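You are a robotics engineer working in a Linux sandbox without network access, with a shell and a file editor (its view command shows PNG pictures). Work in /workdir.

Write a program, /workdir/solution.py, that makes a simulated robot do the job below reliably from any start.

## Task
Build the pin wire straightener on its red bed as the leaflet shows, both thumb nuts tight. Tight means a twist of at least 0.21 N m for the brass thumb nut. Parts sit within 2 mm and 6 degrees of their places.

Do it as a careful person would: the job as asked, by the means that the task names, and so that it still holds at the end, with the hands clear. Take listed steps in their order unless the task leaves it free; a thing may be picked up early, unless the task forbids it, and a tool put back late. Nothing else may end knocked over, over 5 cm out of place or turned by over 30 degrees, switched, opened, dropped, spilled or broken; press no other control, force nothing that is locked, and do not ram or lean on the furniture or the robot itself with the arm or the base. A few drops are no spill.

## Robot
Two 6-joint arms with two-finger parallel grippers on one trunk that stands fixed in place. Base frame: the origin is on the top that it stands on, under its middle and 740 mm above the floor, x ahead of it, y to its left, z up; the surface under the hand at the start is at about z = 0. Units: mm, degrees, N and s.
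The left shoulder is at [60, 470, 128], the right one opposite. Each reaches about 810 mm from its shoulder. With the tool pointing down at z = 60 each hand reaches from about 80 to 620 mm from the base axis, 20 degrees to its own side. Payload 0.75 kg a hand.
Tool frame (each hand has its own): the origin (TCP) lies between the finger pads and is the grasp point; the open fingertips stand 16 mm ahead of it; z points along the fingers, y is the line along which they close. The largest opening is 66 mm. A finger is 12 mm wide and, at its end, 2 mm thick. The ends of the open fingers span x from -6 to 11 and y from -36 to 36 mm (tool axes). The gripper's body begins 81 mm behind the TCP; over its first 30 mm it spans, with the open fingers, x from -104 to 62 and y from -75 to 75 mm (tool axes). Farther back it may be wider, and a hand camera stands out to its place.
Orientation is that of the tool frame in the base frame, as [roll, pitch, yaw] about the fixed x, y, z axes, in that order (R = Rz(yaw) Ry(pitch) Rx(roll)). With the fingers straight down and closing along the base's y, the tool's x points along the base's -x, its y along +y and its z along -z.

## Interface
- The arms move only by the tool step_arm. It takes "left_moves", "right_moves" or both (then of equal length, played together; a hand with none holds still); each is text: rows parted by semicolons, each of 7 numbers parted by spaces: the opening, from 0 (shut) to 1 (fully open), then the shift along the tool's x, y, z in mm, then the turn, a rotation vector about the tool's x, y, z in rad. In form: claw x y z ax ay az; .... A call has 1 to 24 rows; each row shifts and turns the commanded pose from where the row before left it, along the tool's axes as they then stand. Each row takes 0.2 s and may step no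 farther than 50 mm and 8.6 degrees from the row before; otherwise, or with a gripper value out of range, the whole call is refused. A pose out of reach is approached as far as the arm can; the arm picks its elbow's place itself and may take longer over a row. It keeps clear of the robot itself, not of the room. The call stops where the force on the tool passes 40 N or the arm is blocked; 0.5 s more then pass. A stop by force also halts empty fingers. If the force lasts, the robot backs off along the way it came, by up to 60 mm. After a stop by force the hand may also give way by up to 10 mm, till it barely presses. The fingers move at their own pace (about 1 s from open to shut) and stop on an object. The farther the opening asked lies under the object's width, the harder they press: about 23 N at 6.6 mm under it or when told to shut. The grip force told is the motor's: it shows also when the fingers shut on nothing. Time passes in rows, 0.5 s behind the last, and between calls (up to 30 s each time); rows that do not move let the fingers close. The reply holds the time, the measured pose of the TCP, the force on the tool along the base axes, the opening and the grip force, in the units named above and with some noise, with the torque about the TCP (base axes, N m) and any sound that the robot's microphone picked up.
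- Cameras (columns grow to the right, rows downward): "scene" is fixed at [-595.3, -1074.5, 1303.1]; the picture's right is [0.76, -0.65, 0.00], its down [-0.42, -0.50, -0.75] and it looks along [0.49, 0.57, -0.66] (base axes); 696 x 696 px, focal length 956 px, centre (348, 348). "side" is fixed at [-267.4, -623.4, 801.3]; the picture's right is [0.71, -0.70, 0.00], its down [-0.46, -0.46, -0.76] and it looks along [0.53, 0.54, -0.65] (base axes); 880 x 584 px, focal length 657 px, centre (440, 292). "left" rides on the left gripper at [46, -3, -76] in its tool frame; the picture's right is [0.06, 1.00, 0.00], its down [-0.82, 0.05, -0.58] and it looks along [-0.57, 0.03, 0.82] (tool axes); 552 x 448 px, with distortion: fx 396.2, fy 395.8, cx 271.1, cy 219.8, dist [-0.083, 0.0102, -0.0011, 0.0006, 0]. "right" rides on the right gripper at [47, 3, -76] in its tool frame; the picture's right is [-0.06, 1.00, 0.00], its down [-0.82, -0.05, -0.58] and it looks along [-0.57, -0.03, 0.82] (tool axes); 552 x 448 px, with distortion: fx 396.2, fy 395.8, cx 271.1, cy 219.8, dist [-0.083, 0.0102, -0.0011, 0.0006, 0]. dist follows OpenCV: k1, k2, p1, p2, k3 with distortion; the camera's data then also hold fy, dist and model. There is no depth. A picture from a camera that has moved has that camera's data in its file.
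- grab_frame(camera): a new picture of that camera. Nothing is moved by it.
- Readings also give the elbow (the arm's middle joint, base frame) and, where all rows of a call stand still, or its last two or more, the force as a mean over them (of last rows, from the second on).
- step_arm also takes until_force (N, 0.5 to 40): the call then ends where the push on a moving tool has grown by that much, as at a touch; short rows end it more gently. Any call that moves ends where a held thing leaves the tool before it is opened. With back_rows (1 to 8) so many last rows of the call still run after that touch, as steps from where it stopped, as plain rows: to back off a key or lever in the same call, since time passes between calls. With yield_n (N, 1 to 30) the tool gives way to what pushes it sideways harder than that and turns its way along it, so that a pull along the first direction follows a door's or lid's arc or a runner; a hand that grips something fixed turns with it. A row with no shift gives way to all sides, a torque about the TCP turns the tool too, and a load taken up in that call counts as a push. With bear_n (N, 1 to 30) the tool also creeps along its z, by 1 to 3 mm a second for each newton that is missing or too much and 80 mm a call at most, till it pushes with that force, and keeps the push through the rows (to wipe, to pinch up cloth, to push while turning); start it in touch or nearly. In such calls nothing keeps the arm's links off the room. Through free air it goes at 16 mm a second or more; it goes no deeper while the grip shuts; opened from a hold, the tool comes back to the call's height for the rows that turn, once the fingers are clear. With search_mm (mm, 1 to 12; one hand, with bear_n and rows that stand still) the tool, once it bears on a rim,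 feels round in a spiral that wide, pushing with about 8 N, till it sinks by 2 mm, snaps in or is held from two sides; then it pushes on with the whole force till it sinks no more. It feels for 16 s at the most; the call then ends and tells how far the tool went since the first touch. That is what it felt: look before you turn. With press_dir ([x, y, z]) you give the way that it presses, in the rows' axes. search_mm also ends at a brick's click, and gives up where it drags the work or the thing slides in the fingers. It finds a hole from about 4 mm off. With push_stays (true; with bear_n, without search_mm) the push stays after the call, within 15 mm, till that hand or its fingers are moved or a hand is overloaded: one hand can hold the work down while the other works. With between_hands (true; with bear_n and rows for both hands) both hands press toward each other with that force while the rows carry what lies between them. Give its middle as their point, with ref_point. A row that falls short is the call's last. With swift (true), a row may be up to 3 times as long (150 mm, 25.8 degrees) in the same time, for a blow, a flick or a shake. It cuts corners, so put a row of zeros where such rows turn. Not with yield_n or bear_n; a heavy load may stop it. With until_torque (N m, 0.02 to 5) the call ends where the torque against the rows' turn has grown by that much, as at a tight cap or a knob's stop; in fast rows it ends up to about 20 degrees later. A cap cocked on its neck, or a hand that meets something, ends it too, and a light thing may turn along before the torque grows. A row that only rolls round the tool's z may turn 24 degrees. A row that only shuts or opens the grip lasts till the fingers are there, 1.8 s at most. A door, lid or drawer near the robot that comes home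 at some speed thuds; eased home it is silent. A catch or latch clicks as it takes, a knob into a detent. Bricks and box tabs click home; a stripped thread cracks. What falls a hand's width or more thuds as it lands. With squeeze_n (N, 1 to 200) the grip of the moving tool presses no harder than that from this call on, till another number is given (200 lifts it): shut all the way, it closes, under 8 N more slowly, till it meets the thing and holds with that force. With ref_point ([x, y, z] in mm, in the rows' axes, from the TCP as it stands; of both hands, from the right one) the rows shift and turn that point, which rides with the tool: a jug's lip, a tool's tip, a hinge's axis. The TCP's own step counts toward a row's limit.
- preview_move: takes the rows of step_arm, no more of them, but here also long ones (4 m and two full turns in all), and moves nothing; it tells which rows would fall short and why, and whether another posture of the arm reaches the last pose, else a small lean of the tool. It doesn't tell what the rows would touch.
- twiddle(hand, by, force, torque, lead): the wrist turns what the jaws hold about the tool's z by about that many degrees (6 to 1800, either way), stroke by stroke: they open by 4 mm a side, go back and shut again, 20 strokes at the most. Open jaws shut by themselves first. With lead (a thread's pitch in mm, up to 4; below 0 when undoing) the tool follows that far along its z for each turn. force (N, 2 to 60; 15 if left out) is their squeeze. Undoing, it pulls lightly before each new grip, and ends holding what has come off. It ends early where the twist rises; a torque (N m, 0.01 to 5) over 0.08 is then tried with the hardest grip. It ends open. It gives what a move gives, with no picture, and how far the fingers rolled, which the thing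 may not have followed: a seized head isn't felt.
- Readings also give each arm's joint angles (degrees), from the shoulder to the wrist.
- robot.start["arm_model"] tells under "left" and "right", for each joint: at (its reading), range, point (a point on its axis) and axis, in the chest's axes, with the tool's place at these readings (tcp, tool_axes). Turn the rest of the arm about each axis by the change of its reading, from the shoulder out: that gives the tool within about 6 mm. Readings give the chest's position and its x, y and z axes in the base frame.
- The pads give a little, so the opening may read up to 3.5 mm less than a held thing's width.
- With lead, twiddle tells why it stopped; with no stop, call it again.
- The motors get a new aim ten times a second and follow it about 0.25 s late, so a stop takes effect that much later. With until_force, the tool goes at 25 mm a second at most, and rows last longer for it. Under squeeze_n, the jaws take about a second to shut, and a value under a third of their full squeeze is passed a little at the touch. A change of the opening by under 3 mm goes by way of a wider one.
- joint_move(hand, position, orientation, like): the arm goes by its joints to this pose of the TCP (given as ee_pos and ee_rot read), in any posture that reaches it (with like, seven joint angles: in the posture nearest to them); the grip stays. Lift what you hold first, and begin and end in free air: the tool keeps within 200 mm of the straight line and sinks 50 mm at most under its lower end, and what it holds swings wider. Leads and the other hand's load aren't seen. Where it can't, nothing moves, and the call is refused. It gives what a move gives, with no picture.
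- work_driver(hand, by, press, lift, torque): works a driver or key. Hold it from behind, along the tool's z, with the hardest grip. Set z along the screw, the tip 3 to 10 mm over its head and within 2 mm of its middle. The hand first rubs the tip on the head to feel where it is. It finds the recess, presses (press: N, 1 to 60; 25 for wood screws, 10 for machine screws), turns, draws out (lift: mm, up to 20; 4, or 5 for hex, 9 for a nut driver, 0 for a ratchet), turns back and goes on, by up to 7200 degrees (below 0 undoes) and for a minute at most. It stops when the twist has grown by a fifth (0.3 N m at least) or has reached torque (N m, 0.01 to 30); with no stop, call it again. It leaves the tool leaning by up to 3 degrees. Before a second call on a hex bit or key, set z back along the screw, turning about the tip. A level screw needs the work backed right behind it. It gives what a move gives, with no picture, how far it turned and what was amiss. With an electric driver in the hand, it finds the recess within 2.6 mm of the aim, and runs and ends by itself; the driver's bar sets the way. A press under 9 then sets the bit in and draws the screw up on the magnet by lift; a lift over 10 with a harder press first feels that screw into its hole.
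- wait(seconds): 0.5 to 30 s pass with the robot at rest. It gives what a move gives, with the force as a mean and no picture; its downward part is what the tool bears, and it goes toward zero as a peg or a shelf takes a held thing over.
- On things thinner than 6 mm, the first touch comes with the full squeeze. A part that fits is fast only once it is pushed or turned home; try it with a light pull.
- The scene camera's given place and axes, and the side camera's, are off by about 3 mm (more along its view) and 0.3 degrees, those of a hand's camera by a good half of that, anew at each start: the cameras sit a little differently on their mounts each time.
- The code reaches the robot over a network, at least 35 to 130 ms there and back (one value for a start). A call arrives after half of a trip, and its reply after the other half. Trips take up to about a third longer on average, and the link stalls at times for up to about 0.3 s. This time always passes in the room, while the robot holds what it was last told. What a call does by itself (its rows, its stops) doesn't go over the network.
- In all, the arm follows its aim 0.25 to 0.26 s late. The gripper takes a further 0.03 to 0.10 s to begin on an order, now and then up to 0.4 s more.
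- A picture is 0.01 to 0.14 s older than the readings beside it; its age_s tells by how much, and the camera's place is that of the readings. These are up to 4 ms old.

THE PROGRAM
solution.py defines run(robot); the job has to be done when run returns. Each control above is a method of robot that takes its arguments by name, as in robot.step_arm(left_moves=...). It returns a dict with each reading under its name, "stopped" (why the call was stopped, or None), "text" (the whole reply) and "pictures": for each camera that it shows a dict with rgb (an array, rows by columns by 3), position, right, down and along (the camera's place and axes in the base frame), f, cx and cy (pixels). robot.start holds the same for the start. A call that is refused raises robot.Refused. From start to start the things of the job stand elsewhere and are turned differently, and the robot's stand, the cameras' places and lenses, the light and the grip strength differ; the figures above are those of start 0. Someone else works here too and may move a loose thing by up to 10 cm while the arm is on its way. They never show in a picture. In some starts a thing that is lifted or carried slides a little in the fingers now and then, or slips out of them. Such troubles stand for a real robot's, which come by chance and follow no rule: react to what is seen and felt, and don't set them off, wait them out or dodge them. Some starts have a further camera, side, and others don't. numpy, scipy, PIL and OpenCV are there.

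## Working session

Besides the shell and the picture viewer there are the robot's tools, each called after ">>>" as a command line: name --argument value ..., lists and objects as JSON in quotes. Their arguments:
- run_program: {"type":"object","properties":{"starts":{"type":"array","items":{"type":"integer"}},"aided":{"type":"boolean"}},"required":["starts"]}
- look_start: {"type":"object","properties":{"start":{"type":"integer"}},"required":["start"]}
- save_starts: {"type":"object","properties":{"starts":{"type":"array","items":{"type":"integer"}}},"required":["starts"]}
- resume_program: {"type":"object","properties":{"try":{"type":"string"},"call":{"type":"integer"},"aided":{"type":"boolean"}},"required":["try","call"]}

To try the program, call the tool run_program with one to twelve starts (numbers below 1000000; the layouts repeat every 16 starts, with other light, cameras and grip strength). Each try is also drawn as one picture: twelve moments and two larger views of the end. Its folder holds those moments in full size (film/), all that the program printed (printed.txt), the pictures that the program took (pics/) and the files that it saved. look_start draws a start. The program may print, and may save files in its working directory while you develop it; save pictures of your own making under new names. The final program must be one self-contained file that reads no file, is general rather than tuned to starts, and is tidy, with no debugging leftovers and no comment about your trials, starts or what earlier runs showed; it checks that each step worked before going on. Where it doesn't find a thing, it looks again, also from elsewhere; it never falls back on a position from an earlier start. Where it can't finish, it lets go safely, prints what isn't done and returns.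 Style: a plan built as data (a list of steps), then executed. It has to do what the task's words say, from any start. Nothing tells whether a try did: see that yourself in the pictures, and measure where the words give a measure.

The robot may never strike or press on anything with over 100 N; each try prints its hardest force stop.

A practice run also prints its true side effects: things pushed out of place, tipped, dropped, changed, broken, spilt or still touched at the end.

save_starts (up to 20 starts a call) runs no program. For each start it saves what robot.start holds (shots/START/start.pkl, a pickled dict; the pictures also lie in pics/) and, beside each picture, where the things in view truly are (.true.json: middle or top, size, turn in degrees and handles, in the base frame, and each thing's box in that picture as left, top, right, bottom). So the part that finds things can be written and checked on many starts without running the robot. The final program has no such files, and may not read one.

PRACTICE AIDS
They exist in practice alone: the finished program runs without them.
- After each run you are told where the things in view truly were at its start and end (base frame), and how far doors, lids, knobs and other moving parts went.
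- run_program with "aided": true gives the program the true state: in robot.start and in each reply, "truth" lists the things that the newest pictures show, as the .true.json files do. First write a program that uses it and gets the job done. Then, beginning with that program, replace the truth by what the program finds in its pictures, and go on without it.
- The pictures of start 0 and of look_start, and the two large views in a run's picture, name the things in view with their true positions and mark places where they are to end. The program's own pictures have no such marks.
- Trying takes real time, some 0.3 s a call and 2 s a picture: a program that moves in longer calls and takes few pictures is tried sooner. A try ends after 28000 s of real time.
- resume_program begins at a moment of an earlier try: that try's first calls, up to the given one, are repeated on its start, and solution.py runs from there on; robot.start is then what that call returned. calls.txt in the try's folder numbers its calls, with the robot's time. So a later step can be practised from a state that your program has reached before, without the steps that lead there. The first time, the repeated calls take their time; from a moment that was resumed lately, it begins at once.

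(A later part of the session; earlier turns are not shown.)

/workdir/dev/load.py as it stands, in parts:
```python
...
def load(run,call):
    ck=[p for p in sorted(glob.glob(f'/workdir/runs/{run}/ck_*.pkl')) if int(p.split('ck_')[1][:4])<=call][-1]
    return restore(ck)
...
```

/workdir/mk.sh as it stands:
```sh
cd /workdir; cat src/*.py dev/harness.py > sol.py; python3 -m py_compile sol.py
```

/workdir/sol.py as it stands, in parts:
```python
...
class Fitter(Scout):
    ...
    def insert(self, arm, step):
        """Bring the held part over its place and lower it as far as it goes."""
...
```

```bash
cd /workdir && cat src/10_core.py | sed -n 56,179p; sed -n 1,140p src/35_find.py
```

```text
        return np.array([0, 1, -1] if self.brass else [-1, 0, 1])


AXLE = Kind("axle", 5, 10, 10, 52, grip=22, face=3.7)
SPACER = Kind("spacer", 5, 19, 19, 9, grip=8, face=9.4, bore=5.5, brass=True)
ROLLER = Kind("roller", 5, 36, 36, 18, grip=17, face=17.8, bore=5.5)
PLATE = Kind("bridge plate", 1, 54, 228, 6, grip=6.5)
NUT = Kind("thumb nut", 2, 28, 28, 17, grip=11, face=13.3, bore=4.2, brass=True)
UPTURNED_NUT = replace(NUT, grip=16, face=8.05, bore=4.55)  # lying on its head, with its collar up
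RINGS = (SPACER, ROLLER, NUT, UPTURNED_NUT)


@dataclass(eq=False)
class Part:
    kind: Kind
    pose: np.ndarray
    quality: float = 1.0
    built: bool = False

    @property
    def place(self):
        return self.pose[:3, 3]

    @property
    def foot(self):
        return apply(self.pose, -UP * self.kind.height)

    @property
    def lying(self):
        """Whether an axle lies on its side or a ring on its rim.  The part's x then points upward."""
        return self.pose[2, 2] < (0.9 if self.kind is AXLE else 0.5)

    @property
    def tumbled(self):
        """Whether an axle has fallen over, or a ring lies otherwise than flat on the table."""
        if self.kind in RINGS:
            return self.pose[2, 2] < 0.997 or abs(self.place[2] - self.kind.height) > 3
        return self.lying

    def swap_ends(self):
        self.pose = self.pose @ shift(-UP * self.kind.height) @ turn("x", 180)


class Trouble(Exception):
    """An attempt went wrong; the step may be tried again."""


MISHAPS = (Trouble, ValueError, cv2.error)  # a fit to a poor picture may also fail in its numbers


# ---------------------------------------------------------------------------------------
# Geometry
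# ---------------------------------------------------------------------------------------

UP = np.array([0.0, 0.0, 1.0])


def turn(axis, degrees):
    """Pose(s) turned about one coordinate axis."""
    angle = np.radians(degrees)
    i = "xyz".index(axis)
    j, k = (i + 1) % 3, (i + 2) % 3
    pose = np.zeros(np.shape(angle) + (4, 4))
    pose[..., i, i] = pose[..., 3, 3] = 1
    pose[..., j, j] = pose[..., k, k] = np.cos(angle)
    pose[..., k, j], pose[..., j, k] = np.sin(angle), -np.sin(angle)
    return pose


def shift(offset):
    """Pose(s) shifted by an offset."""
    offset = np.asarray(offset, float)
    pose = np.tile(np.eye(4), offset.shape[:-1] + (1, 1))
    pose[..., :3, 3] = offset
    return pose


def nudge(offset, degrees):
    """A pose from an offset and a rotation vector."""
    pose = shift(offset)
    pose[:3, :3] = Rotation.from_rotvec(np.radians(degrees)).as_matrix()
    return pose


def flat_pose(x, y, yaw):
    return shift([x, y, 0]) @ turn("z", yaw)


def inverse(pose):
    return np.linalg.inv(pose)


def apply(pose, points):
    """Points carried by one pose, or by each of several."""
    points = np.asarray(points, float)
    origin = pose[..., :3, 3] if points.ndim == 1 else pose[..., None, :3, 3]
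    return points @ np.swapaxes(pose[..., :3, :3], -1, -2) + origin


def at_height(xy, z):
    xy = np.asarray(xy, float)[..., :2]
    return np.concatenate([xy, np.full(xy.shape[:-1] + (1,), float(z))], axis=-1)


def norm(vectors):
    return np.linalg.norm(vectors, axis=-1)


def angle_of(pose):
    """How far a pose is turned, in degrees."""
    cosine = (np.trace(pose[..., :3, :3], axis1=-2, axis2=-1) - 1) / 2
    return np.degrees(np.arccos(np.clip(cosine, -1, 1)))


def yaw_of(pose):
    return np.degrees(np.arctan2(pose[1, 0], pose[0, 0]))


def tool_pose(place, yaw, lean=0.0, point=(0, 0, 0)):
    """The tool pointing down, leaning towards the heading `yaw`, with its `point` at `place`."""
    attitude = turn("z", yaw) @ turn("y", 180 - np.asarray(lean, float))
    return shift(place) @ attitude @ shift(-np.asarray(point, float))


# ---------------------------------------------------------------------------------------
# Finding the parts
# ---------------------------------------------------------------------------------------

class TopView:
    """The level z around a place as seen from straight above, searched for circles."""

    def __init__(self, view, z, middle=None, reach=330, step=1.25):
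        self.step = step
        middle = view.on_level(view.centre - [0, 50], z)[0] if middle is None else middle
        span = np.arange(-reach, reach + self.step, self.step)
        self.grid = at_height(np.stack(np.meshgrid(middle[0] + span, middle[1] + span), axis=-1), z)
        index = np.indices(self.grid.shape[:2], np.float32) / 8
        coarse = view.project(self.grid[::8, ::8]).astype(np.float32)
        colours, seen = view.sample(cv2.remap(coarse, index[1], index[0], cv2.INTER_LINEAR, borderValue=(-9, -9)))
        seen &= (self.grid - view.pose[:3, 3]) @ view.pose[:3, 2] > 20
        tones = np.log(cv2.GaussianBlur(colours, (0, 0), 0.7) + 12)
        self.paleness = tones.min(axis=-1)
        gx, gy = (cv2.Sobel(tones, -1, *order) / 8 for order in ((1, 0), (0, 1)))
        # Each pixel's edge direction as a doubled angle (cosine, sine), faded where the edge is weak.
        field = np.stack([(gx * gx - gy * gy).sum(axis=-1), (2 * gx * gy).sum(axis=-1)])
        self.field = field * cv2.erode(seen.astype(np.uint8), np.ones((5, 5))) / (np.hypot(*field) + 0.03 ** 2)

    def roundness(self, radius):
        """For each pixel, how well the edges around it form a circle of this radius."""
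        radius /= self.step
        span = np.arange(-int(radius + 3), int(radius + 3) + 1)
        spokes = span + 1j * span[:, None]
        weights = np.exp(-0.5 * ((np.abs(spokes) - radius) / 0.6) ** 2)
        kernel = weights * np.exp(2j * np.angle(spokes)) / weights.sum()
        return cv2.filter2D(self.field[0], -1, kernel.real) + cv2.filter2D(self.field[1], -1, kernel.imag)

    def pale_disc(self, radius):
        """For each pixel, how much paler most of a disc is than most of what lies around it."""
        def around(distance):
            offsets = np.rint(circle(distance / self.step, count=12)[0, :, :2]).astype(int)
            return np.sort([np.roll(self.paleness, offset, (0, 1)) for offset in offsets], axis=0)

        return around(radius - 1.3)[2] - around(radius + 2.3)[8]

    def peaks(self, score, threshold, most):
        """Places of the highest local maxima of a score."""
        found = (score > threshold) & (score == cv2.dilate(score, np.ones((7, 7))))
        return self.grid[found][np.argsort(-score[found])[:most]]


def circles(middles, radii, count=32):
    """An outline of several level circles."""
    radii = np.broadcast_to(radii, len(middles))
    return np.concatenate([circle(radius, count=count) + middle for middle, radius in zip(middles, radii)], axis=1)


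def segments(starts, ends, count):
    """An outline along some straight lines."""
    shares = np.linspace(0.04, 0.96, count) + np.array([[0], [1e-3]])
    return np.concatenate([a + shares[..., None] * np.subtract(b, a) for a, b in zip(starts, ends)], axis=1)


def face_outline(kind):
    """The edges of a part's top face, in its own frame."""
    if kind is PLATE:
        return circles(at_height(PLATE_HOLES, 0), PLATE_BORES)
    return circles(np.zeros((2, 3)), [kind.face, kind.bore or kind.face], 56)


def colour_around(view, pose, radius):
    """The median colour on a circle as a share of the table's, or None if little of it is in view."""
    colours, seen = view.colours(apply(pose, circle(radius)[0]))
    return (np.median(colours[seen], axis=0) + 1) / view.tint if seen.sum() > 12 else None


def is_brass(colour):
    return colour is not None and colour[2] < 0.8 * colour[1] and colour[1] > 0.72 * colour[0]


def is_grey(colour):
    return colour is not None and colour[2] > colour[1] > 1.06 * colour[0]


def has_colour_of(kind, view, face):
    """Whether a face has its kind's colour.  The plate's has to hide the red bed."""
    if kind is PLATE:
        colours, seen = view.colours(apply(face, at_height(np.mgrid[-22:23:4, -105:106:5].reshape(2, -1).T, 0)))
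        return np.sum(is_red(colours) & seen) < 0.08 * seen.sum()
    colour = colour_around(view, face, (kind.face + kind.bore) / 2)
    return is_brass(colour) if kind.brass else is_grey(colour)


def find_rings(view, rings, middle=None, reach=330):
    """Rings that lie on the table: the kind, the middle of the face and the quality of each."""
    top, found = TopView(view, 13, middle, reach), []
    for ring in rings:
        outline = face_outline(ring)
        for peak in top.peaks(np.minimum(top.roundness(ring.face), top.roundness(ring.bore) + 0.1), 0.55, 10):
            guess = view.on_level(view.project(peak), ring.height)[0]
            reaches = np.array([2, 1.5]) * max(1, 250 / norm(guess - view.pose[:3, 3]))
            place, quality = fit_outline([view], lambda xyz: outline + xyz, guess, [4, 4, 4], reaches)
            if quality > 0.7 and has_colour_of(ring, view, shift(place)):
                found.append((ring, view.on_level(view.project(place), ring.height)[0], quality))
    return found


def fit_face(view, kind, pose, reach=3.0):
    """The pose of a ring's or the plate's top face near a guess, and the share of its edges that were found.

    A ring is kept on its level: its chamfers make its size too unsure to tell its distance.
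    """
    scale = view.focal[0] / norm(pose[:3, 3] - view.pose[:3, 3])
    reaches = np.maximum(np.array([reach, reach / 2, 0.8, 0.6]) * scale, 2)
    if kind is PLATE:
        def moved(v):
            return pose @ nudge(v[:3], v[3:6])

        def holes(v):
            return apply(moved(v), circles(at_height(PLATE_HOLES, 0), PLATE_BORES + v[6]))

        values, support = fit_outline([view], holes, np.zeros(7), np.array([2, 2, 1, 0.5, 0.1, 1, 0.2]), reaches)
        return moved(values), support
    values, support = fit_outline([view], lambda v: apply(pose, circles(at_height([v[:2]] * 2, 0), v[2:], 56)),
                                  [0, 0, kind.face, kind.bore], np.array([2, 2, 0.05, 0.05]), reaches)
    return pose @ shift([*values[:2], 0]), support


def find_face(view, kind, guess, reach):
    """Like fit_face, for a ring that may be as far as `reach` from the guess, or a plate that may have tipped."""
    if kind is PLATE:
        fits = [fit_face(view, PLATE, guess @ turn("x", pitch), 6 if pitch == 0 else 4)
                for pitch in (0, -3, 3, -6, 6, -9, 9, -12, 12)]
    else:
        top = TopView(view, guess[2, 3], guess[:3, 3], reach + kind.face + 5, 0.8)
        peaks = top.peaks(top.roundness(kind.face) + top.roundness(kind.bore), 0.4, 3)
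        offsets = [np.zeros(3)] + [peak - guess[:3, 3] for peak in peaks if 1.5 < norm(peak - guess[:3, 3]) < reach]
        fits = [fit_face(view, kind, shift(offset) @ guess) for offset in offsets]
    return max(fits, key=lambda fit: fit[1])


def find_bores(view, ring):
    """Guesses, on some level, at the face of a ring that is tilted or raised: whatever could be its bore."""
    top = TopView(view, 30)
    faces = shift(top.peaks(top.roundness(ring.bore), 0.45, 40))
```

```bash
cd /workdir && for d in runs/0{16,18,21,24,25,26,27}_start*; do n=$(grep -c "  ends" $d/out.txt 2>/dev/null); [ "$n" != "0" ] && echo -n "$(basename $d | sed s/_start/:/)=$n "; done; echo; python3 dev/ends.py 023 | awk '{print $1, substr($2,length($2)-45)}'; grep -n -A60 "STEP put the bridge plate" runs/021_start*/out.txt | grep -v "  nut\|stroke" | head -70 | cut -d/ -f3- | cut -c1-170
```

```text
016:66=2 016:68=2 016:69=2 016:71=2 016:74=2 016:75=2 016:76=2 016:77=2 016:78=2 016:79=2 018:80=2 018:83=3 018:86=2 018:88=2 018:89=2 021:104=2 021:105=2 021:106=5 021:107=2 021:108=2 021:110=2 021:111=2 021:112=2 021:114=2 021:117=2 021:118=2 021:125=2 024:83=2 024:84=2 024:88=2 024:91=2 025:81=2 025:82=2 025:83=2 025:84=2 025:86=2 025:87=2 025:88=2 026:82=5 026:83=2 026:85=2 026:89=2 026:91=2 026:93=2 027:81=7 027:82=8 027:83=3 027:84=3 027:87=8 027:88=3 027:91=2 027:93=2 027:94=2 027:96=3 
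130 LgbbLgbbLgbbLgLgbbbbLgbbbbbbbbbbbLgbbbbbbbbbbb
133 bbLgbbLgHggbbLgLgbbbLgbbbbbbbbbbbLgbbbbbbbbbbb
135 gbbLgbbLgbbLgbbLgbbbLgbbbbbbbbbbbLgbbbbbbbbbbb
137 gHLgbbLgbbLgbbLgbbbbLgbbbbbbbbbbbLgbbbbbbbbbbb
139 gbbLgbbLgbbLgbbLgbbbLgbbbbbbbbbbbLgbbbbbbbbbbb
140 gbbLgbbLgbbLgbbLgbbbLgbbbbbbbbbbbLgbbbbbbbbbbb
141 LgbbLgHLgbbLgLgbbbbLgbbbbbbbbbbbbLgbbbbbbbbbbb
143 gbbLgbbLgbbLgbbbLgbbbbbbbbbbbLgbbbbbbbbbbbbbbb
144 gbbLgbbLgbbLgbbLgbbbLgbbbbbbbbbbbLgbbbbbbbbbbb
145 gbbLgbbLgbbLgbbLgbbbLbbbbbbbbbbbbLgbbbbbbbbbbb
147 LgHLgHLgbbLgbbLgbbbLgbbbbbbbbbbbbLgbbbbbbbbbbb
148 gbbLgbbLgbbLgbbLgbbbLgbbbbbbbbbbbLgbbbbbbbbbbb
out.txt:605:[717 785] STEP put the bridge plate at (0, 0) on the bed [ 354.83 -326.3    24.  ] 11.56 ('right', 0, 0, 0) None
out.txt-606-[717 785]   swing right [ 354.79 -323.3    89.  ] 0 0.0 25.0
out.txt-607-[720 791]   sight bridge plate [ 354.83 -326.3    24.  ] [ 355.25 -325.56   23.94] 0.87
out.txt-608-[721 794]    centre 1.6 11.07 0.0
out.txt-609-[722 795]    centre 1.53 4.85 1.8
out.txt-610-[723 796]    centre 0.22 1.58 1.3
out.txt-611-[724 797]    sink [-0.19  0.02  6.85] [0.6, -1.5, 1.8]
out.txt-612-[725 797]    sink [ 0.29 -0.11  2.48] [1.2, -0.1, 0.4]
out.txt-613-[726 798]    sink [-0.08 -0.02  0.49] [1.0, -0.2, 1.5]
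out.txt-614-[728 801]   grip True 53.7 32.3 [0.41 0.62 0.84]
out.txt-615-[730 802]   in hand [-0.05 -0.14 -0.21] 0.92
out.txt-616-[731 805]   swing right [282.91 -33.3  105.38] 2 -1.4 25.0
out.txt-617-[734 810]   hover [ 0.27  0.2  -0.72] [0.38 0.02 0.16] 0.86
out.txt-618-[734 810]   ends [86.01 86.15]
out.txt-619-[734 810]    centre 2.78 15.08 -4.1
out.txt-620-[735 812]    centre 1.01 9.19 -3.9
out.txt-621-[736 813]    centre 1.43 1.8 -4.3
out.txt-622-[737 814]    centre 0.78 0.2 -4.6
out.txt-623-[738 815]    centre 0.72 -2.31 -4.4
out.txt-624-[739 816]    centre 2.18 -0.19 -6.7
out.txt-625-[740 816]    centre 1.04 -0.78 -6.2
out.txt-626-[741 817]    centre 0.83 -2.21 -6.1
out.txt-627-[742 818]    centre 1.71 -1.6 -7.2
out.txt-628-[743 819]    centre 0.9 0.79 -6.9
out.txt-629-[744 820]    centre 1.02 -1.88 -5.8
out.txt-630-[745 820]    centre 1.26 1.69 -6.4
out.txt-631-[747 822]    sink [ 1.56 -0.91  7.87] [0.6, 1.1, -4.5]
out.txt-632-[748 823]    sink [ 0.57 -0.45  7.81] [-0.7, -3.2, -5.8]
out.txt-633-[749 824]    sink [0.67 0.05 7.91] [-2.3, -4.2, -3.9]
out.txt-634-[750 825]    sink [-0.67  1.12  6.11] [-1.6, -1.9, -4.1]
out.txt-635-[751 826]    sink [-0.43  1.98  5.34] [-0.9, -0.9, 0.3]
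out.txt-636-[752 827]    sink [-0.43  1.98  5.34] [0.0, 2.6, 3.9]
out.txt-637-[753 828]    sink [-0.43  1.88  5.34] [1.6, 2.8, 6.6]
out.txt-638-[754 828]    sink [-0.43  1.91  5.45] [1.1, 6.2, 6.9]
out.txt-639-[755 829]    sink [-0.43  1.81  5.45] [2.6, 8.8, 10.9]
out.txt-640-[755 829]   STALL -0.55
out.txt-641-[758 831]   hover [-0.33  1.5  -0.96] [-0.03 -0.    0.06] 0.65
out.txt-642-[758 831]   ends [65.19 64.64]
out.txt-643-[758 831]    centre 1.22 -2.27 -4.7
out.txt-644-[759 833]    centre 2.93 -2.16 -3.6
out.txt-645-[760 834]    centre 2.96 -2.16 -6.9
out.txt-646-[761 834]    centre 2.11 -1.87 -6.9
out.txt-647-[763 836]    sink [-0.78  0.7  16.32] [2.4, 16.0, -2.0]
out.txt-648-[764 837]    sink [-0.38  0.71 12.67] [2.3, 16.3, -1.8]
out.txt-649-[765 838]    sink [-0.37  0.65 11.78] [1.6, 11.5, -2.1]
out.txt-650-[766 838]    sink [-0.73  0.6   9.86] [-0.9, 7.6, -2.9]
out.txt-651-[767 839]    sink [-0.96  0.8   8.56] [0.0, 9.8, 1.4]
out.txt-652-[768 840]    sink [-0.42  0.55  5.87] [-0.5, 12.2, 1.3]
out.txt-653-[769 841]    sink [-0.43  0.63  4.46] [-1.7, 7.5, 7.3]
out.txt-654-[770 842]    sink [-0.43  0.63  4.46] [-0.9, 10.7, 13.7]
out.txt-655-[775 847]   check [ 0.29 -0.44  0.34] 0.5
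out.txt-656-[775 847] STEP put the thumb nut at (0, -98) on the bed [ 175.49 -176.21   17.  ] 9.29 ('right', 0, 67, 52) None
out.txt-657-[775 847]   swing right [ 176.64 -173.44   77.5 ] 0 0.0 25.0
out.txt-658-[778 850]   sight thumb nut [ 175.49 -176.95   17.  ] [ 175.69 -176.49   17.  ] 0.83
out.txt-659-[779 852]    centre 0.41 11.65 1.5
out.txt-660-[780 853]    centre 0.82 5.41 1.7
out.txt-661-[781 854]    centre 0.6 2.17 1.9
out.txt-662-[782 855]    centre 0.26 -1.57 0.6
out.txt-663-[783 856]    sink [-0.23  0.17  7.87] [-0.5, 1.4, 1.6]
out.txt-664-[784 856]    sink [-0.35 -0.78  4.58] [0.1, 0.1, 1.1]
out.txt-665-[785 857]    sink [1.57 0.25 0.97] [-1.7, -1.7, 1.0]
--
out.txt:588:[696 779] STEP put the bridge plate at (0, 0) on the bed [ 403.15 -276.71   24.  ] 18.08 ('right', 20, 0, 0) None
out.txt-589-[696 779]   swing right [ 403.15 -298.34   88.11] 0 0.0 25.0
out.txt-590-[699 783]   sight bridge plate [ 403.15 -276.71   24.  ] [ 403.22 -276.51   24.92] 0.91
out.txt-591-[700 786]    centre 3.12 10.52 1.4
out.txt-592-[701 787]    centre 1.57 4.55 1.8
out.txt-593-[702 788]    centre 0.16 1.2 1.6
out.txt-594-[703 788]    sink [ 0.45 -1.74  5.22] [0.8, 0.2, 1.0]
out.txt-595-[704 789]    sink [ 0.17 -0.66  0.93] [-0.2, -0.3, 0.8]
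```

```bash
cd /workdir && ls old; python3 dev/strip.py >/dev/null 2>&1; diff <(sed -n '1,/---- dev harness/p' runs/026_start83/solution.py) <(sed -n '1,/---- dev harness/p' runs/027_start81/solution.py) | head -220
```

```text
clean_023.py
clean_028.py
src_014
src_015
src_016
src_018
src_021
src_023
src_025
src_027
src_028
249a250,254
>     def across_ray(self, place, miss):
>         """The part of a small shift of a place that shows in the picture."""
>         ray = place - self.pose[:3, 3]
>         return miss - ray * (miss @ ray) / (ray @ ray)
> 
1476c1481
<     def borne_out(self, view, kind, guesses, fit, needed):
---
>     def borne_out(self, view, kind, guesses, fit):
1481c1486
<             if support > 0.65 and self.is_new(view, kind, pose[:3, 3]):
---
>             if support > 0.62 and self.is_new(view, kind, pose[:3, 3]):
1486c1491
<                 if len(views) > 1 and support > needed and self.is_new(view, kind, pose[:3, 3]):
---
>                 if len(views) > 1 and support > 0.59 and self.is_new(view, kind, pose[:3, 3]):
1494c1499,1500
<             return middle, support * (self.bench.room_at(middle[:3, 3]) > min(kind.width, kind.barrel) / 2 - 6)
---
>             free = self.bench.room_at(middle[:3, 3]) > min(kind.width, kind.barrel) / 2 - 6
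>             return middle, support * free * (1.0 if middle[2, 3] < kind.width else 0.9)
1497c1503
<         found = self.borne_out(view, kind, guesses, fit_in_free_room, 0.66)
---
>         found = self.borne_out(view, kind, guesses, fit_in_free_room)
1503c1509
<         found = self.borne_out(view, ring, find_bores(view, ring), fit_tilted, 0.6)
---
>         found = self.borne_out(view, ring, find_bores(view, ring), fit_tilted)
1530c1536
<         Where the new spots make up a good part of the pattern, the arm has a look at all of it.
---
>         Where the new spots make up a good part of the pattern, the arm has a look or two at all of it.
1540c1546
<         if count > max(before, needed - 3):
---
>         for turned in (0, 60) if count > max(before, needed - 3) else ():
1542,1543c1548,1551
<             whole = self.look_at(view.arm, at_height(pose, z), 0, 0, 290)
<             return whole and self.note_pattern(whole, find, z, pattern, needed)
---
>             whole = self.look_at(view.arm, at_height(pose, z), turned, 0, 290)
>             found = whole and self.note_pattern(whole, find, z, pattern, needed)
>             if found is not None:
>                 return found
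1721a1730
>             pose[:2, 3] = (part.place + view.across_ray(part.place, pose[:3, 3] - part.place))[:2]
1772a1782,1783
>             if part.tumbled:
>                 self.bench.parts.remove(part)
1913,1914c1924,1925
<                 miss, ray = seen - foot, (foot - view.pose[:3, 3]) / norm(foot - view.pose[:3, 3])
<                 if ray[2] > -0.55:
---
>                 miss, ray = seen - foot, view.pose[:3, 3] - foot
>                 if ray[2] < 0.55 * norm(ray):
1916c1927
<                     miss -= ray * (miss @ ray)
---
>                     miss = view.across_ray(foot, miss)
```

```bash
cd /workdir && for s in 81 82 87; do echo == $s; awk '/STEP put the bridge/{p=1} /STEP put the thumb/{p=0} p' runs/027_start$s/out.txt | grep -v "centre\|swing" | cut -c1-130 | awk '/sink/{last=$0; next} {if(last)print last; last=""; print}' | head -60; done
```

```text
== 81
[917 1072] STEP put the bridge plate at (0, 0) on the bed [ 356.08 -329.04   24.  ] 11.23 ('right', 0, 0, 0) None
[920 1078]   sight bridge plate [ 356.08 -329.04   24.  ] [ 353.46 -329.47   23.74] 0.78
[926 1085]    sink [-0.48  0.05  0.46] [0.9, 0.6, 1.3]
[928 1088]   grip True 54.1 33.0 [0.49 0.68 1.48]
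[930 1088]   in hand [ 0.38  0.05 -0.61] 0.85
[934 1097]   hover [-0.29 -0.12  0.1 ] [ 0.18 -0.01 -0.19] 0.86
[934 1097]   ends [88.34 88.66]
[943 1105]    sink [-0.61  0.3  -0.8 ] [1.5, 2.0, -5.0]
[945 1106]   hover [ 0.01  0.89 -0.84] [ 0.24 -0.01 -0.22] 0.82
[945 1106]   ends [59.45 60.27]
[950 1111]    sink [0.49 1.02 6.54] [-0.2, -1.5, 9.9]
[950 1111]   STALL -13.46
[953 1113]   hover [ 0.44  0.39 -0.31] [-3.82  0.   -0.11] 0.65
[953 1113]   ends [60.69 47.75]
[955 1115]    sink [0.89 1.23 5.89] [1.1, 2.6, 17.7]
[955 1115]   STALL -14.11
[958 1117]   hover [-0.42  1.16 -1.02] [-3.16  0.02  0.06] 0.66
[958 1117]   ends [58.06 47.65]
[959 1119]    sink [-1.37  1.34  4.69] [4.7, 10.5, 10.4]
[959 1119]   STALL -15.31
[962 1120]   hover [0.06 0.11 0.17] [-3.01  0.01 -0.14] 0.68
[962 1120]   ends [58.2  47.77]
[970 1128]    sink [ 1.64 -2.38  9.73] [-6.1, -16.4, 14.8]
[970 1128]   STALL -10.27
[973 1129]   hover [-0.13  3.01  0.47] [-5.43  0.04  0.44] 0.64
[973 1129]   ends [67.49 48.77]
[985 1140]    sink [ 0.49 -0.71 -1.36] [-2.0, -10.5, -0.6]
[985 1140]   STALL -7.36
[987 1141]   hover [-0.16 -0.1  -0.16] [ 0.18 -0.    0.16] 0.89
[987 1141]   ends [60.43 60.33]
[998 1151]    sink [0.76 0.36 0.65] [0.0, -0.1, 7.4]
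[1003 1156]   check [ 0.51  0.72 -0.13] 0.52
== 82
[896 1058] STEP put the bridge plate at (0, 0) on the bed [ 393.43 -231.38   24.  ] 22.81 ('right', 0, 0, 0) [220. -20.   6.]
[900 1069]   sight bridge plate [ 393.43 -231.38   24.  ] [ 394.37 -232.02   23.42] 0.85
[907 1077]    sink [-0.95  0.56 -0.61] [0.2, 0.3, 0.8]
[909 1080]   grip True 54.3 27.0 [0.24 1.66 1.48]
[911 1081]   in hand [-0.2  -0.23  0.5 ] 0.92
[922 1096]    sink [-0.87  0.81 11.3 ] [-1.5, -5.3, 5.3]
[925 1100] STEP put the bridge plate at (0, 0) on the bed [220. -20.   6.] 12.47 ('left', 5, 0, 0) None
[929 1109]   sight bridge plate [220. -20.   6.] [219.08 -18.34   5.4 ] 1.0
[938 1119]    sink [ 0.11 -0.99  0.8 ] [-1.0, 1.5, 9.0]
[941 1122]   grip True 53.8 27.2 [ 0.1   0.05 -0.75]
[943 1123]   in hand [-0.57  0.45  0.11] 0.99
[948 1132]   hover [ 0.38 -0.15 -0.67] [-2.36 -0.03 -0.69] 0.84
[948 1132]   ends [101.95  89.89]
[963 1146]    sink [ 0.48 -0.54  0.39] [1.7, -0.3, -3.8]
[965 1147]   hover [0.31 0.94 0.49] [ 0.37 -0.   -0.3 ] 0.64
[965 1147]   ends [61.46 62.29]
[967 1150]    sink [1.11 0.29 9.09] [-0.5, 1.6, 8.5]
[967 1150]   STALL -10.91
[970 1151]   hover [-0.15 -0.04  0.02] [-2.07  0.   -0.38] 0.68
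[970 1151]   ends [61.17 53.48]
[976 1158]    sink [-0.41  0.07 10.23] [-1.4, 2.1, 8.9]
[976 1158]   STALL -9.77
[979 1159]   hover [0.29 0.26 0.73] [ 6.16 -0.02  0.22] 0.69
[979 1159]   ends [49.19 69.23]
[993 1172]    sink [ 0.59 -1.01  6.35] [1.1, -1.9, 13.3]
[993 1172]   STALL 0.35
[996 1174]   hover [-0.18 -0.12 -0.43] [ 0.01  0.   -0.54] 0.66
[996 1174]   ends [62.72 66.31]
[1006 1183]    sink [-0.04  0.86 -1.47] [-2.6, 6.5, -1.7]
[1006 1183]   STALL -7.47
[1008 1184]   hover [-0.49 -1.4  -0.35] [ 4.65 -0.02  0.67] 0.8
[1008 1184]   ends [51.53 68.56]
[1024 1198]    sink [ 0.25 -0.57 -2.38] [-0.6, -0.5, -4.3]
[1024 1198]   STALL -8.38
[1026 1199]   hover [-0.16 -0.32 -0.2 ] [4.51 0.01 0.38] 0.9
[1026 1199]   ends [51.3  66.97]
[1036 1209]    sink [ 0.62  0.8  -2.29] [-4.3, 8.9, -4.5]
[1036 1209]   STALL -8.29
[1038 1210]   hover [0.02 0.13 0.15] [ 0.4   0.01 -0.05] 0.89
[1038 1210]   ends [58.66 61.06]
[1049 1220]    sink [-0.55 -0.53  0.19] [-3.5, 2.2, 3.8]
[1053 1224]   check [0.32 0.46 0.12] 0.63
== 87
[901 1063] STEP put the bridge plate at (0, 0) on the bed [ 361.78 -330.47   24.  ] 11.34 ('right', 0, 0, 0) None
[904 1068]   sight bridge plate [ 361.78 -330.47   24.  ] [ 361.82 -330.93   23.48] 0.89
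[910 1075]    sink [-0.48  1.08  0.13] [1.0, 0.4, 0.3]
[912 1078]   grip True 53.7 32.8 [-1.59  0.85  0.25]
[914 1078]   in hand [ 0.56  0.62 -0.68] 0.87
[918 1087]   hover [ 0.1  -0.28 -0.2 ] [0.38 0.01 0.12] 0.82
[918 1087]   ends [88.2 88.2]
[930 1098]    sink [ 0.03 -0.53 -1.95] [1.5, 1.0, -3.9]
[932 1098]   hover [-0.05  0.72 -0.51] [-0.02  0.   -0.08] 0.84
[932 1098]   ends [59.73 59.34]
[937 1104]    sink [0.57 1.41 5.6 ] [-2.4, -6.4, 10.5]
[937 1104]   STALL -14.4
[940 1105]   hover [ 0.16 -0.76  1.47] [ 3.7  -0.    0.05] 0.8
[940 1105]   ends [49.47 61.35]
[941 1107]    sink [0.71 0.03 7.26] [-1.3, -2.8, 10.7]
[941 1107]   STALL -12.74
[944 1108]   hover [-0.   -0.15  0.03] [ 3.26 -0.    0.17] 0.79
[944 1108]   ends [49.54 61.35]
[945 1110]    sink [-0.83  0.13  7.25] [-2.0, -3.5, 10.0]
[945 1110]   STALL -12.75
[948 1112]   hover [ 0.01 -0.26 -1.28] [ 5.01  0.01 -0.16] 0.73
[948 1112]   ends [46.63 61.59]
[949 1114]    sink [1.42 0.24 6.14] [0.8, 0.9, 9.8]
[949 1114]   STALL -13.86
[952 1115]   hover [-0.42 -0.47 -1.07] [ 6.02  0.01 -0.11] 0.76
[952 1115]   ends [42.75 63.59]
[953 1117]    sink [-0.04 -1.41  4.73] [-0.4, -1.4, 8.8]
[953 1117]   STALL -15.27
[956 1119]   hover [-0.01 -0.42  0.2 ] [ 5.95 -0.   -0.01] 0.74
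[956 1119]   ends [41.84 64.2 ]
[966 1128]    sink [-0.23  0.17  5.55] [1.6, 7.1, 13.1]
[966 1128]   STALL -14.45
[969 1130]   hover [ 0.51 -0.12  1.88] [ 3.28 -0.02  0.46] 0.72
[969 1130]   ends [49.82 61.46]
[979 1138]    sink [-0.06 -0.75  1.74] [-5.5, -8.2, 9.3]
[986 1145]   check [ 1.47  0.97 -0.51] 0.66
```

```bash
cd /workdir && ./mk.sh; ls runs/021_start106 | grep -v "^view_\|^ck_"; ls runs/021_start106 | grep -i plate; cat dev/t_all.py; cat dev/t_inject.py; sed -n 275,330p src/50_survey.py
```

```text
calls.txt
film
film.png
out.txt
pics
printed.txt
solution.py
trace.pkl
view_0693_look_bridge plate.pkl
view_0703_shut_bridge plate.pkl
view_0707_hover_bridge plate.pkl
view_0717_hover_bridge plate.pkl
view_0727_hover_bridge plate.pkl
view_0740_hover_bridge plate.pkl
view_0753_hover_bridge plate.pkl
view_0767_done_bridge plate.pkl
_run=run
def run(robot):
    global _R
    _R=robot=Proxy(robot); do=Fitter.do; sv=Fitter.survey; plan=make_plan()
    def do2(b,step):
        do(b,step); checkpoint(b,f'step{plan.index(step)}')
    def sv2(b):
        sv(b); checkpoint(b,'survey')
        for p in b.bench.parts: LOG(p.kind.name,p.place,p.quality)
    Fitter.do,Fitter.survey=do2,sv2
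    import builtins
    globals()['print']=lambda *a,**k: builtins.print(*a,**k) if k else builtins.print(str(a[0])[:160])
    try: _run(robot); LOG('END')
    except Exception: print('crash'); LOG(traceback.format_exc())
    finally: keep('trace',_T)
# dev only: drop the held part at a random row of a carry
_k=int(os.getcwd().split('start')[-1]); _rng=np.random.default_rng(_k); _armed=[False]
_steps=set(_rng.choice(5,3,replace=False)) if _k%3==0 else set(_rng.choice(range(5,10),2,replace=False))|set(_rng.choice(range(10,15),2,replace=False))|{16+2*int(_rng.integers(2))}
_send=Arm.send; _do=Fitter.do; _swing=Scout.swing; _in=[False]
def _do2(b,step):
    _armed[0]=make_plan().index(step) in _steps; return _do(b,step)
def _swing2(b,arm,pose):
    _in[0]=True
    try: return _swing(b,arm,pose)
    finally: _in[0]=False
def _send2(a,aims,**o):
    if not(_armed[0] and _in[0] and a.held and len(aims)>=5): return _send(a,aims,**o)
    _armed[0]=False; aims=np.array(aims)[:24]; k=int(_rng.integers(0,max(1,int(len(aims)*0.7)-1))); part=aims[:k+4]
    (key,text),=a._rows(part).items(); rows=[r.split() for r in text.split(';')]
    for r in rows[k:]: r[0]=str((a.held.kind.width+14)/66)
    a._take_reply(a.robot.step_arm(**{key:';'.join(map(' '.join,rows))}),part); a.set_opening(0); a.rest(2)
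    LOG('INJECT',a.held.kind.name,k,len(aims),a.pose[:3,3],a.width); a.reply['stopped']='injected'; return a.reply
Arm.send,Fitter.do,Scout.swing=_send2,_do2,_swing2
            return flat_pose(*pose)
        for turned in (0, 60) if count > max(before, needed - 3) else ():
            LOG("  partial", z, pose, count)
            whole = self.look_at(view.arm, at_height(pose, z), turned, 0, 290)
            found = whole and self.note_pattern(whole, find, z, pattern, needed)
            if found is not None:
                return found
        return None

    def note_rack(self, view):
        bench, top = self.bench, RACK_FLOOR + AXLE.height
        bench.rack = self.note_pattern(view, find_axle_tops, top, RACK_SLOTS, 5)
        if bench.rack is not None:
            bench.parts += [Part(AXLE, shift(place)) for place in apply(bench.rack, at_height(RACK_SLOTS, top))]

    def note_plate(self, view):
        for floor in (STAND_TOP, 0):
            pose = self.note_pattern(view, find_plate_holes, floor + PLATE.height, PLATE_HOLES, 6)
            if pose is not None:
                if floor and self.bench.stand is None:
                    self.bench.stand = pose
                self.bench.parts.append(Part(PLATE, pose @ shift(UP * (floor + PLATE.height))))
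                return

    def note_resting_plate(self, views):
        """Enter the plate if it rests above its place, on the studs or the axles."""
        fits = [(view, *find_face(view, PLATE, self.bench.bed @ shift(UP * z), 0))
                for view in views for z in (59, 64, 69, 74)]
        view, pose, support = max(fits, key=lambda fit: fit[2])
        LOG("  resting", apply(inverse(self.bench.bed), pose[:3, 3]), pose[:3, 2], support)
        if support > 0.5 and has_colour_of(PLATE, view, pose):
            self.bench.parts.append(Part(PLATE, pose))

    def note_view(self, view):
        """Enter what a view shows into the map."""
        if view.arm is None:
            view.tint = table_tint([view], self.bench.bed)
            self.note_rings(view, self.bench.bed[:3, 3], 520)
            return
        self.note_rings(view)
        if self.bench.rack is None and self.missing([AXLE]):
            self.note_rack(view)
        if self.missing([PLATE]):
            self.note_plate(view)

    def missing(self, kinds):
        return [kind for kind in kinds if sum(part.kind.name == kind.name for part in self.bench.parts) < kind.count]

    def search(self, kinds, most, earlier=(), trail=None):
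        """Take the views that show most of what is least seen so far, until all parts of these kinds are found.

        A part that has been lost comes with a `trail`: the surroundings of the places on it are searched first.
        """
        grid = at_height(np.mgrid[20:700:35, -900:900:35].reshape(2, -1).T, max(kind.height for kind in kinds))
        grid = grid[self.bench.in_work_area(grid, 60)]
        grid = grid[np.min([solid.distance(grid) for solid in self.bench.fixtures()], axis=0) > -10]
```

```bash
cd /workdir && for r in 021_start106 026_start82 027_start83 027_start84 027_start88 027_start96 018_start83; do echo == $r; awk '/STEP put the bridge/{p=1} /STEP put the thumb/{p=0} p' runs/$r/out.txt | grep -v "centre\|swing\|sight\|grip\|in hand" | cut -c1-130 | awk '/sink/{last=$0; next} {if(last && $0!~/STEP/)print last; last=""; print}' | grep -v "hover" | head -30; done
```

```text
== 021_start106
[690 749] STEP put the bridge plate at (0, 0) on the bed [ 400.84 -334.22   24.  ] 12.87 ('right', 5, 0, 0) None
[699 760]    sink [ 0.67  0.15 -0.23] [0.2, -0.5, 1.7]
[707 772]   ends [87.84 89.09]
[715 780]    sink [ 0.89  0.61 -0.41] [2.3, 3.2, -4.4]
[717 780]   ends [61.92 60.84]
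[724 787]    sink [0.59 0.86 5.15] [0.7, -1.7, 12.3]
[724 787]   STALL -14.85
[727 788]   ends [47.02 58.91]
[737 797]    sink [ 0.6  -0.37  5.19] [3.6, 1.0, 11.8]
[737 797]   STALL -14.81
[740 799]   ends [46.74 58.71]
[750 808]    sink [-0.12 -0.04  5.35] [1.6, -1.5, 8.8]
[750 808]   STALL -14.65
[753 810]   ends [47.22 58.6 ]
[762 818]    sink [ 2.22 -0.52  4.4 ] [15.5, 11.5, 10.7]
[767 823]   check [ 0.18  0.14 -0.17] 0.67
== 026_start82
[988 1180] STEP put the bridge plate at (0, 0) on the bed [ 393.39 -230.96   24.  ] 22.81 ('right', 0, 0, 0) [220. -20.   6.]
[1015 1222] STEP put the bridge plate at (0, 0) on the bed [220. -20.   6.] 12.46 ('left', 5, 0, 0) None
[1026 1238]    sink [-0.08  2.96  0.05] [-1.3, 4.1, 1.6]
[1034 1249]   ends [99.47 93.78]
[1043 1258]    sink [ 0.92 -0.5   0.01] [-0.3, 0.8, -3.0]
[1045 1259]   ends [61.1  62.88]
[1049 1263]    sink [ 0.91 -0.09  7.04] [-0.4, 1.4, 10.7]
[1049 1263]   STALL -12.96
[1052 1265]   ends [63.15 47.56]
[1061 1273]    sink [ 0.73 -0.43  7.91] [-1.5, 4.2, 10.6]
[1061 1273]   STALL -12.09
[1064 1275]   ends [60.61 51.88]
[1071 1281]    sink [-0.21 -0.6   8.98] [-5.4, 6.1, 11.8]
[1071 1281]   STALL -11.02
[1074 1283]   ends [59.96 52.63]
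[1086 1294]    sink [ 0.8   0.68 -1.34] [6.9, -3.5, 3.7]
[1090 1298]   check [-0.15  1.07  0.42] 0.55
== 027_start83
[935 1081] STEP put the bridge plate at (0, 0) on the bed [ 406.69 -330.77   24.  ] 13.34 ('right', 5, 0, 0) None
[944 1091]    sink [-0.31  0.1   0.06] [0.0, 0.0, 0.7]
[949 1098]     > step_arm {} :: stopped in row 7 (right hand): the held thing left the tool; the commanded pose is now the measure
[950 1100]   SLIP bridge plate [ 407.64 -328.45   82.74]
[950 1100] TROUBLE the bridge plate slipped out of the fingers
[954 1109]  search right [ 436.92 -252.5   235.  ] 28.4 []
[954 1109] STEP put the bridge plate at (0, 0) on the bed [ 405.45 -330.52   24.  ] 13.33 ('right', 5, 0, 0) None
[965 1126]    sink [-0.54 -0.01 -1.27] [0.1, 0.0, 0.9]
[973 1138]   ends [89.08 89.85]
[992 1155]    sink [-0.47 -0.55 -3.95] [2.9, 5.3, -5.3]
[994 1155]   ends [54.74 58.58]
[1000 1161]    sink [0.09 1.05 5.19] [1.1, 2.5, 9.6]
[1000 1161]   STALL -14.81
[1003 1163]   ends [44.17 63.61]
[1006 1166]    sink [-0.16  0.44  3.94] [2.5, 6.5, 11.4]
[1011 1171]   check [ 0.63 -0.12 -0.2 ] 0.7
== 027_start84
[924 1134] STEP put the bridge plate at (0, 0) on the bed [ 404.15 -284.4    24.  ] 17.89 ('right', 20, 0, 0) None
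[933 1145]    sink [-0.12 -0.48  0.63] [0.3, -0.1, 0.8]
[941 1157]   ends [91.45 90.76]
[950 1166]    sink [ 0.25 -0.52 -2.19] [-3.9, -4.9, -6.0]
[952 1167]   ends [59.2  59.56]
[955 1171]    sink [0.73 0.65 9.87] [-3.8, -5.5, 12.7]
[955 1171]   STALL -10.13
[958 1172]   ends [59.05 57.93]
[966 1180]    sink [0.15 0.44 0.69] [-1.3, -3.2, 8.0]
[971 1186]   check [0.64 0.74 0.17] 0.68
== 027_start88
[873 965] STEP put the bridge plate at (0, 0) on the bed [ 354.89 -326.48   24.  ] 11.54 ('right', 0, 0, 0) None
[882 978]    sink [-0.58 -0.32 -0.21] [-1.4, -1.2, 1.7]
[890 989]   ends [87.38 86.55]
[901 999]    sink [-0.26 -0.34 -0.51] [-0.4, 0.1, -4.1]
[903 1000]   ends [61.33 61.13]
[908 1005]    sink [0.53 0.54 4.8 ] [-1.1, 0.1, 14.1]
[908 1005]   STALL -15.2
[911 1006]   ends [47.47 59.01]
[920 1014]    sink [-0.1  -0.64  0.61] [3.0, 5.6, -1.2]
[924 1018]   check [-0.67 -0.11  0.65] 0.71
== 027_start96
[1271 1515] STEP put the bridge plate at (0, 0) on the bed [ 352.92 -279.58   24.  ] 15.17 ('right', 15, 0, 0) None
[1281 1527]    sink [ 0.89  0.32 -0.69] [-3.2, -0.3, 0.3]
[1289 1540]   ends [87.67 87.72]
[1308 1557]    sink [-0.13 -0.9  -2.55] [-2.1, -2.5, -5.2]
[1310 1558]   ends [60.45 58.63]
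[1312 1561]    sink [0.49 0.13 7.04] [-1.3, -3.5, 8.8]
[1312 1561]   STALL -12.96
[1315 1563]   ends [61.14 48.35]
[1327 1574]    sink [ 0.18 -0.23 -0.43] [-0.6, -0.2, 2.8]
[1331 1579]   check [-0.24  0.8  -0.17] 0.63
== 018_start83
[1199 1256] STEP put the bridge plate at (0, 0) on the bed [ 403.1  -331.56   24.  ] 13.22 ('right', 5, 0, 0)
[1209 1268]    sink [-0.37 -0.56 -0.68] [0.4, 0.7, 2.6]
[1217 1280]   ends [90.11 91.49]
[1227 1289]    sink [-0.58 -0.41 -1.67] [-2.4, -0.8, -5.0]
[1229 1290]   ends [60.  59.1]
[1234 1295]    sink [-0.29  0.87  5.79] [-0.6, -1.0, 9.6]
[1234 1295]   STALL -14.21
[1237 1296]   ends [36.44 66.82]
[1237 1296] TROUBLE a move was refused (row 1 steps farther than a row can; nothing moved)
[1241 1302]   check [0.57 0.25 0.45] 0.63
```

```bash
cd /workdir && cat > /tmp/pl.py <<'E'
import sys; sys.path.insert(0,'/workdir/dev')
from load import *
import os
for d in sorted(glob.glob('/workdir/runs/027_start*'))[:2]:
    for p in sorted(glob.glob(d+'/view_*hover_bridge*'))[:3]:
        v=pickle.load(open(p,'rb'))
        print(p[-45:],[t for t in (v['truth'] or []) if 'plate' in str(t)[:80] or 'bed' in str(t)[:80]])
E
python3 /tmp/pl.py | cut -c1-700; python3 -c "
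import pickle;t=pickle.load(open('/workdir/runs/027_start81/trace.pkl','rb'));print(len(t),t[500])"
```

```text
/027_start81/view_0934_hover_bridge plate.pkl [{'name': 'black bridge plate', 'centre': [283.0, -36.0, 92.0], 'size': [228.0, 54.0, 6.0], 'yaw': -91.0, 'tilt': 1, 'foot_top_z': [88.0, 96.0]}]
/027_start81/view_0945_hover_bridge plate.pkl [{'name': 'black bridge plate', 'centre': [279.0, -40.0, 64.0], 'size': [228.0, 54.0, 6.0], 'yaw': -90.0, 'tilt': 0, 'foot_top_z': [61.0, 68.0]}]
/027_start81/view_0953_hover_bridge plate.pkl [{'name': 'black bridge plate', 'centre': [280.0, -40.0, 59.0], 'size': [228.0, 54.0, 6.0], 'yaw': -90.0, 'tilt': 4, 'foot_top_z': [48.0, 70.0]}]
/027_start82/view_0948_hover_bridge plate.pkl [{'name': 'black bridge plate', 'centre': [330.0, 59.0, 100.0], 'size': [228.0, 54.0, 6.0], 'yaw': -90.0, 'tilt': 3, 'foot_top_z': [90.0, 109.0]}]
/027_start82/view_0965_hover_bridge plate.pkl [{'name': 'black bridge plate', 'centre': [330.0, 59.0, 65.0], 'size': [228.0, 54.0, 6.0], 'yaw': -90.0, 'tilt': 0, 'foot_top_z': [62.0, 69.0]}]
/027_start82/view_0970_hover_bridge plate.pkl [{'name': 'black bridge plate', 'centre': [330.0, 59.0, 61.0], 'size': [228.0, 54.0, 6.0], 'yaw': -90.0, 'tilt': 0, 'foot_top_z': [58.0, 64.0]}]
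1089 {'n': 589, 't': 725.8, 'hand': 'left', 'q0': array([-71.65173508,  45.81197326,  59.46846802,   6.59493442,
        54.31099097, -14.19953882]), 'aim': array([-71.60495208,  46.04659407,  60.02919319,   6.4847808 ,
        54.34481478, -14.12868532]), 'q': array([-71.64943322,  45.93542831,  59.67533914,   6.48844469,
        54.67460112, -14.05503609]), 'lag': array([-0.04448114, -0.11116577, -0.55      ,  0.00366389, -0.25      ,
        0.07364923]), 'F': [-1.6, 3.8, 0.1], 'M': [-0.08, -0.01, 0.01], 'w': 17.9, 'held': 'spacer', 'j': [71.6, 34.7, 0.0, 70.8, -6.5, 54.9, 14.0]}
```

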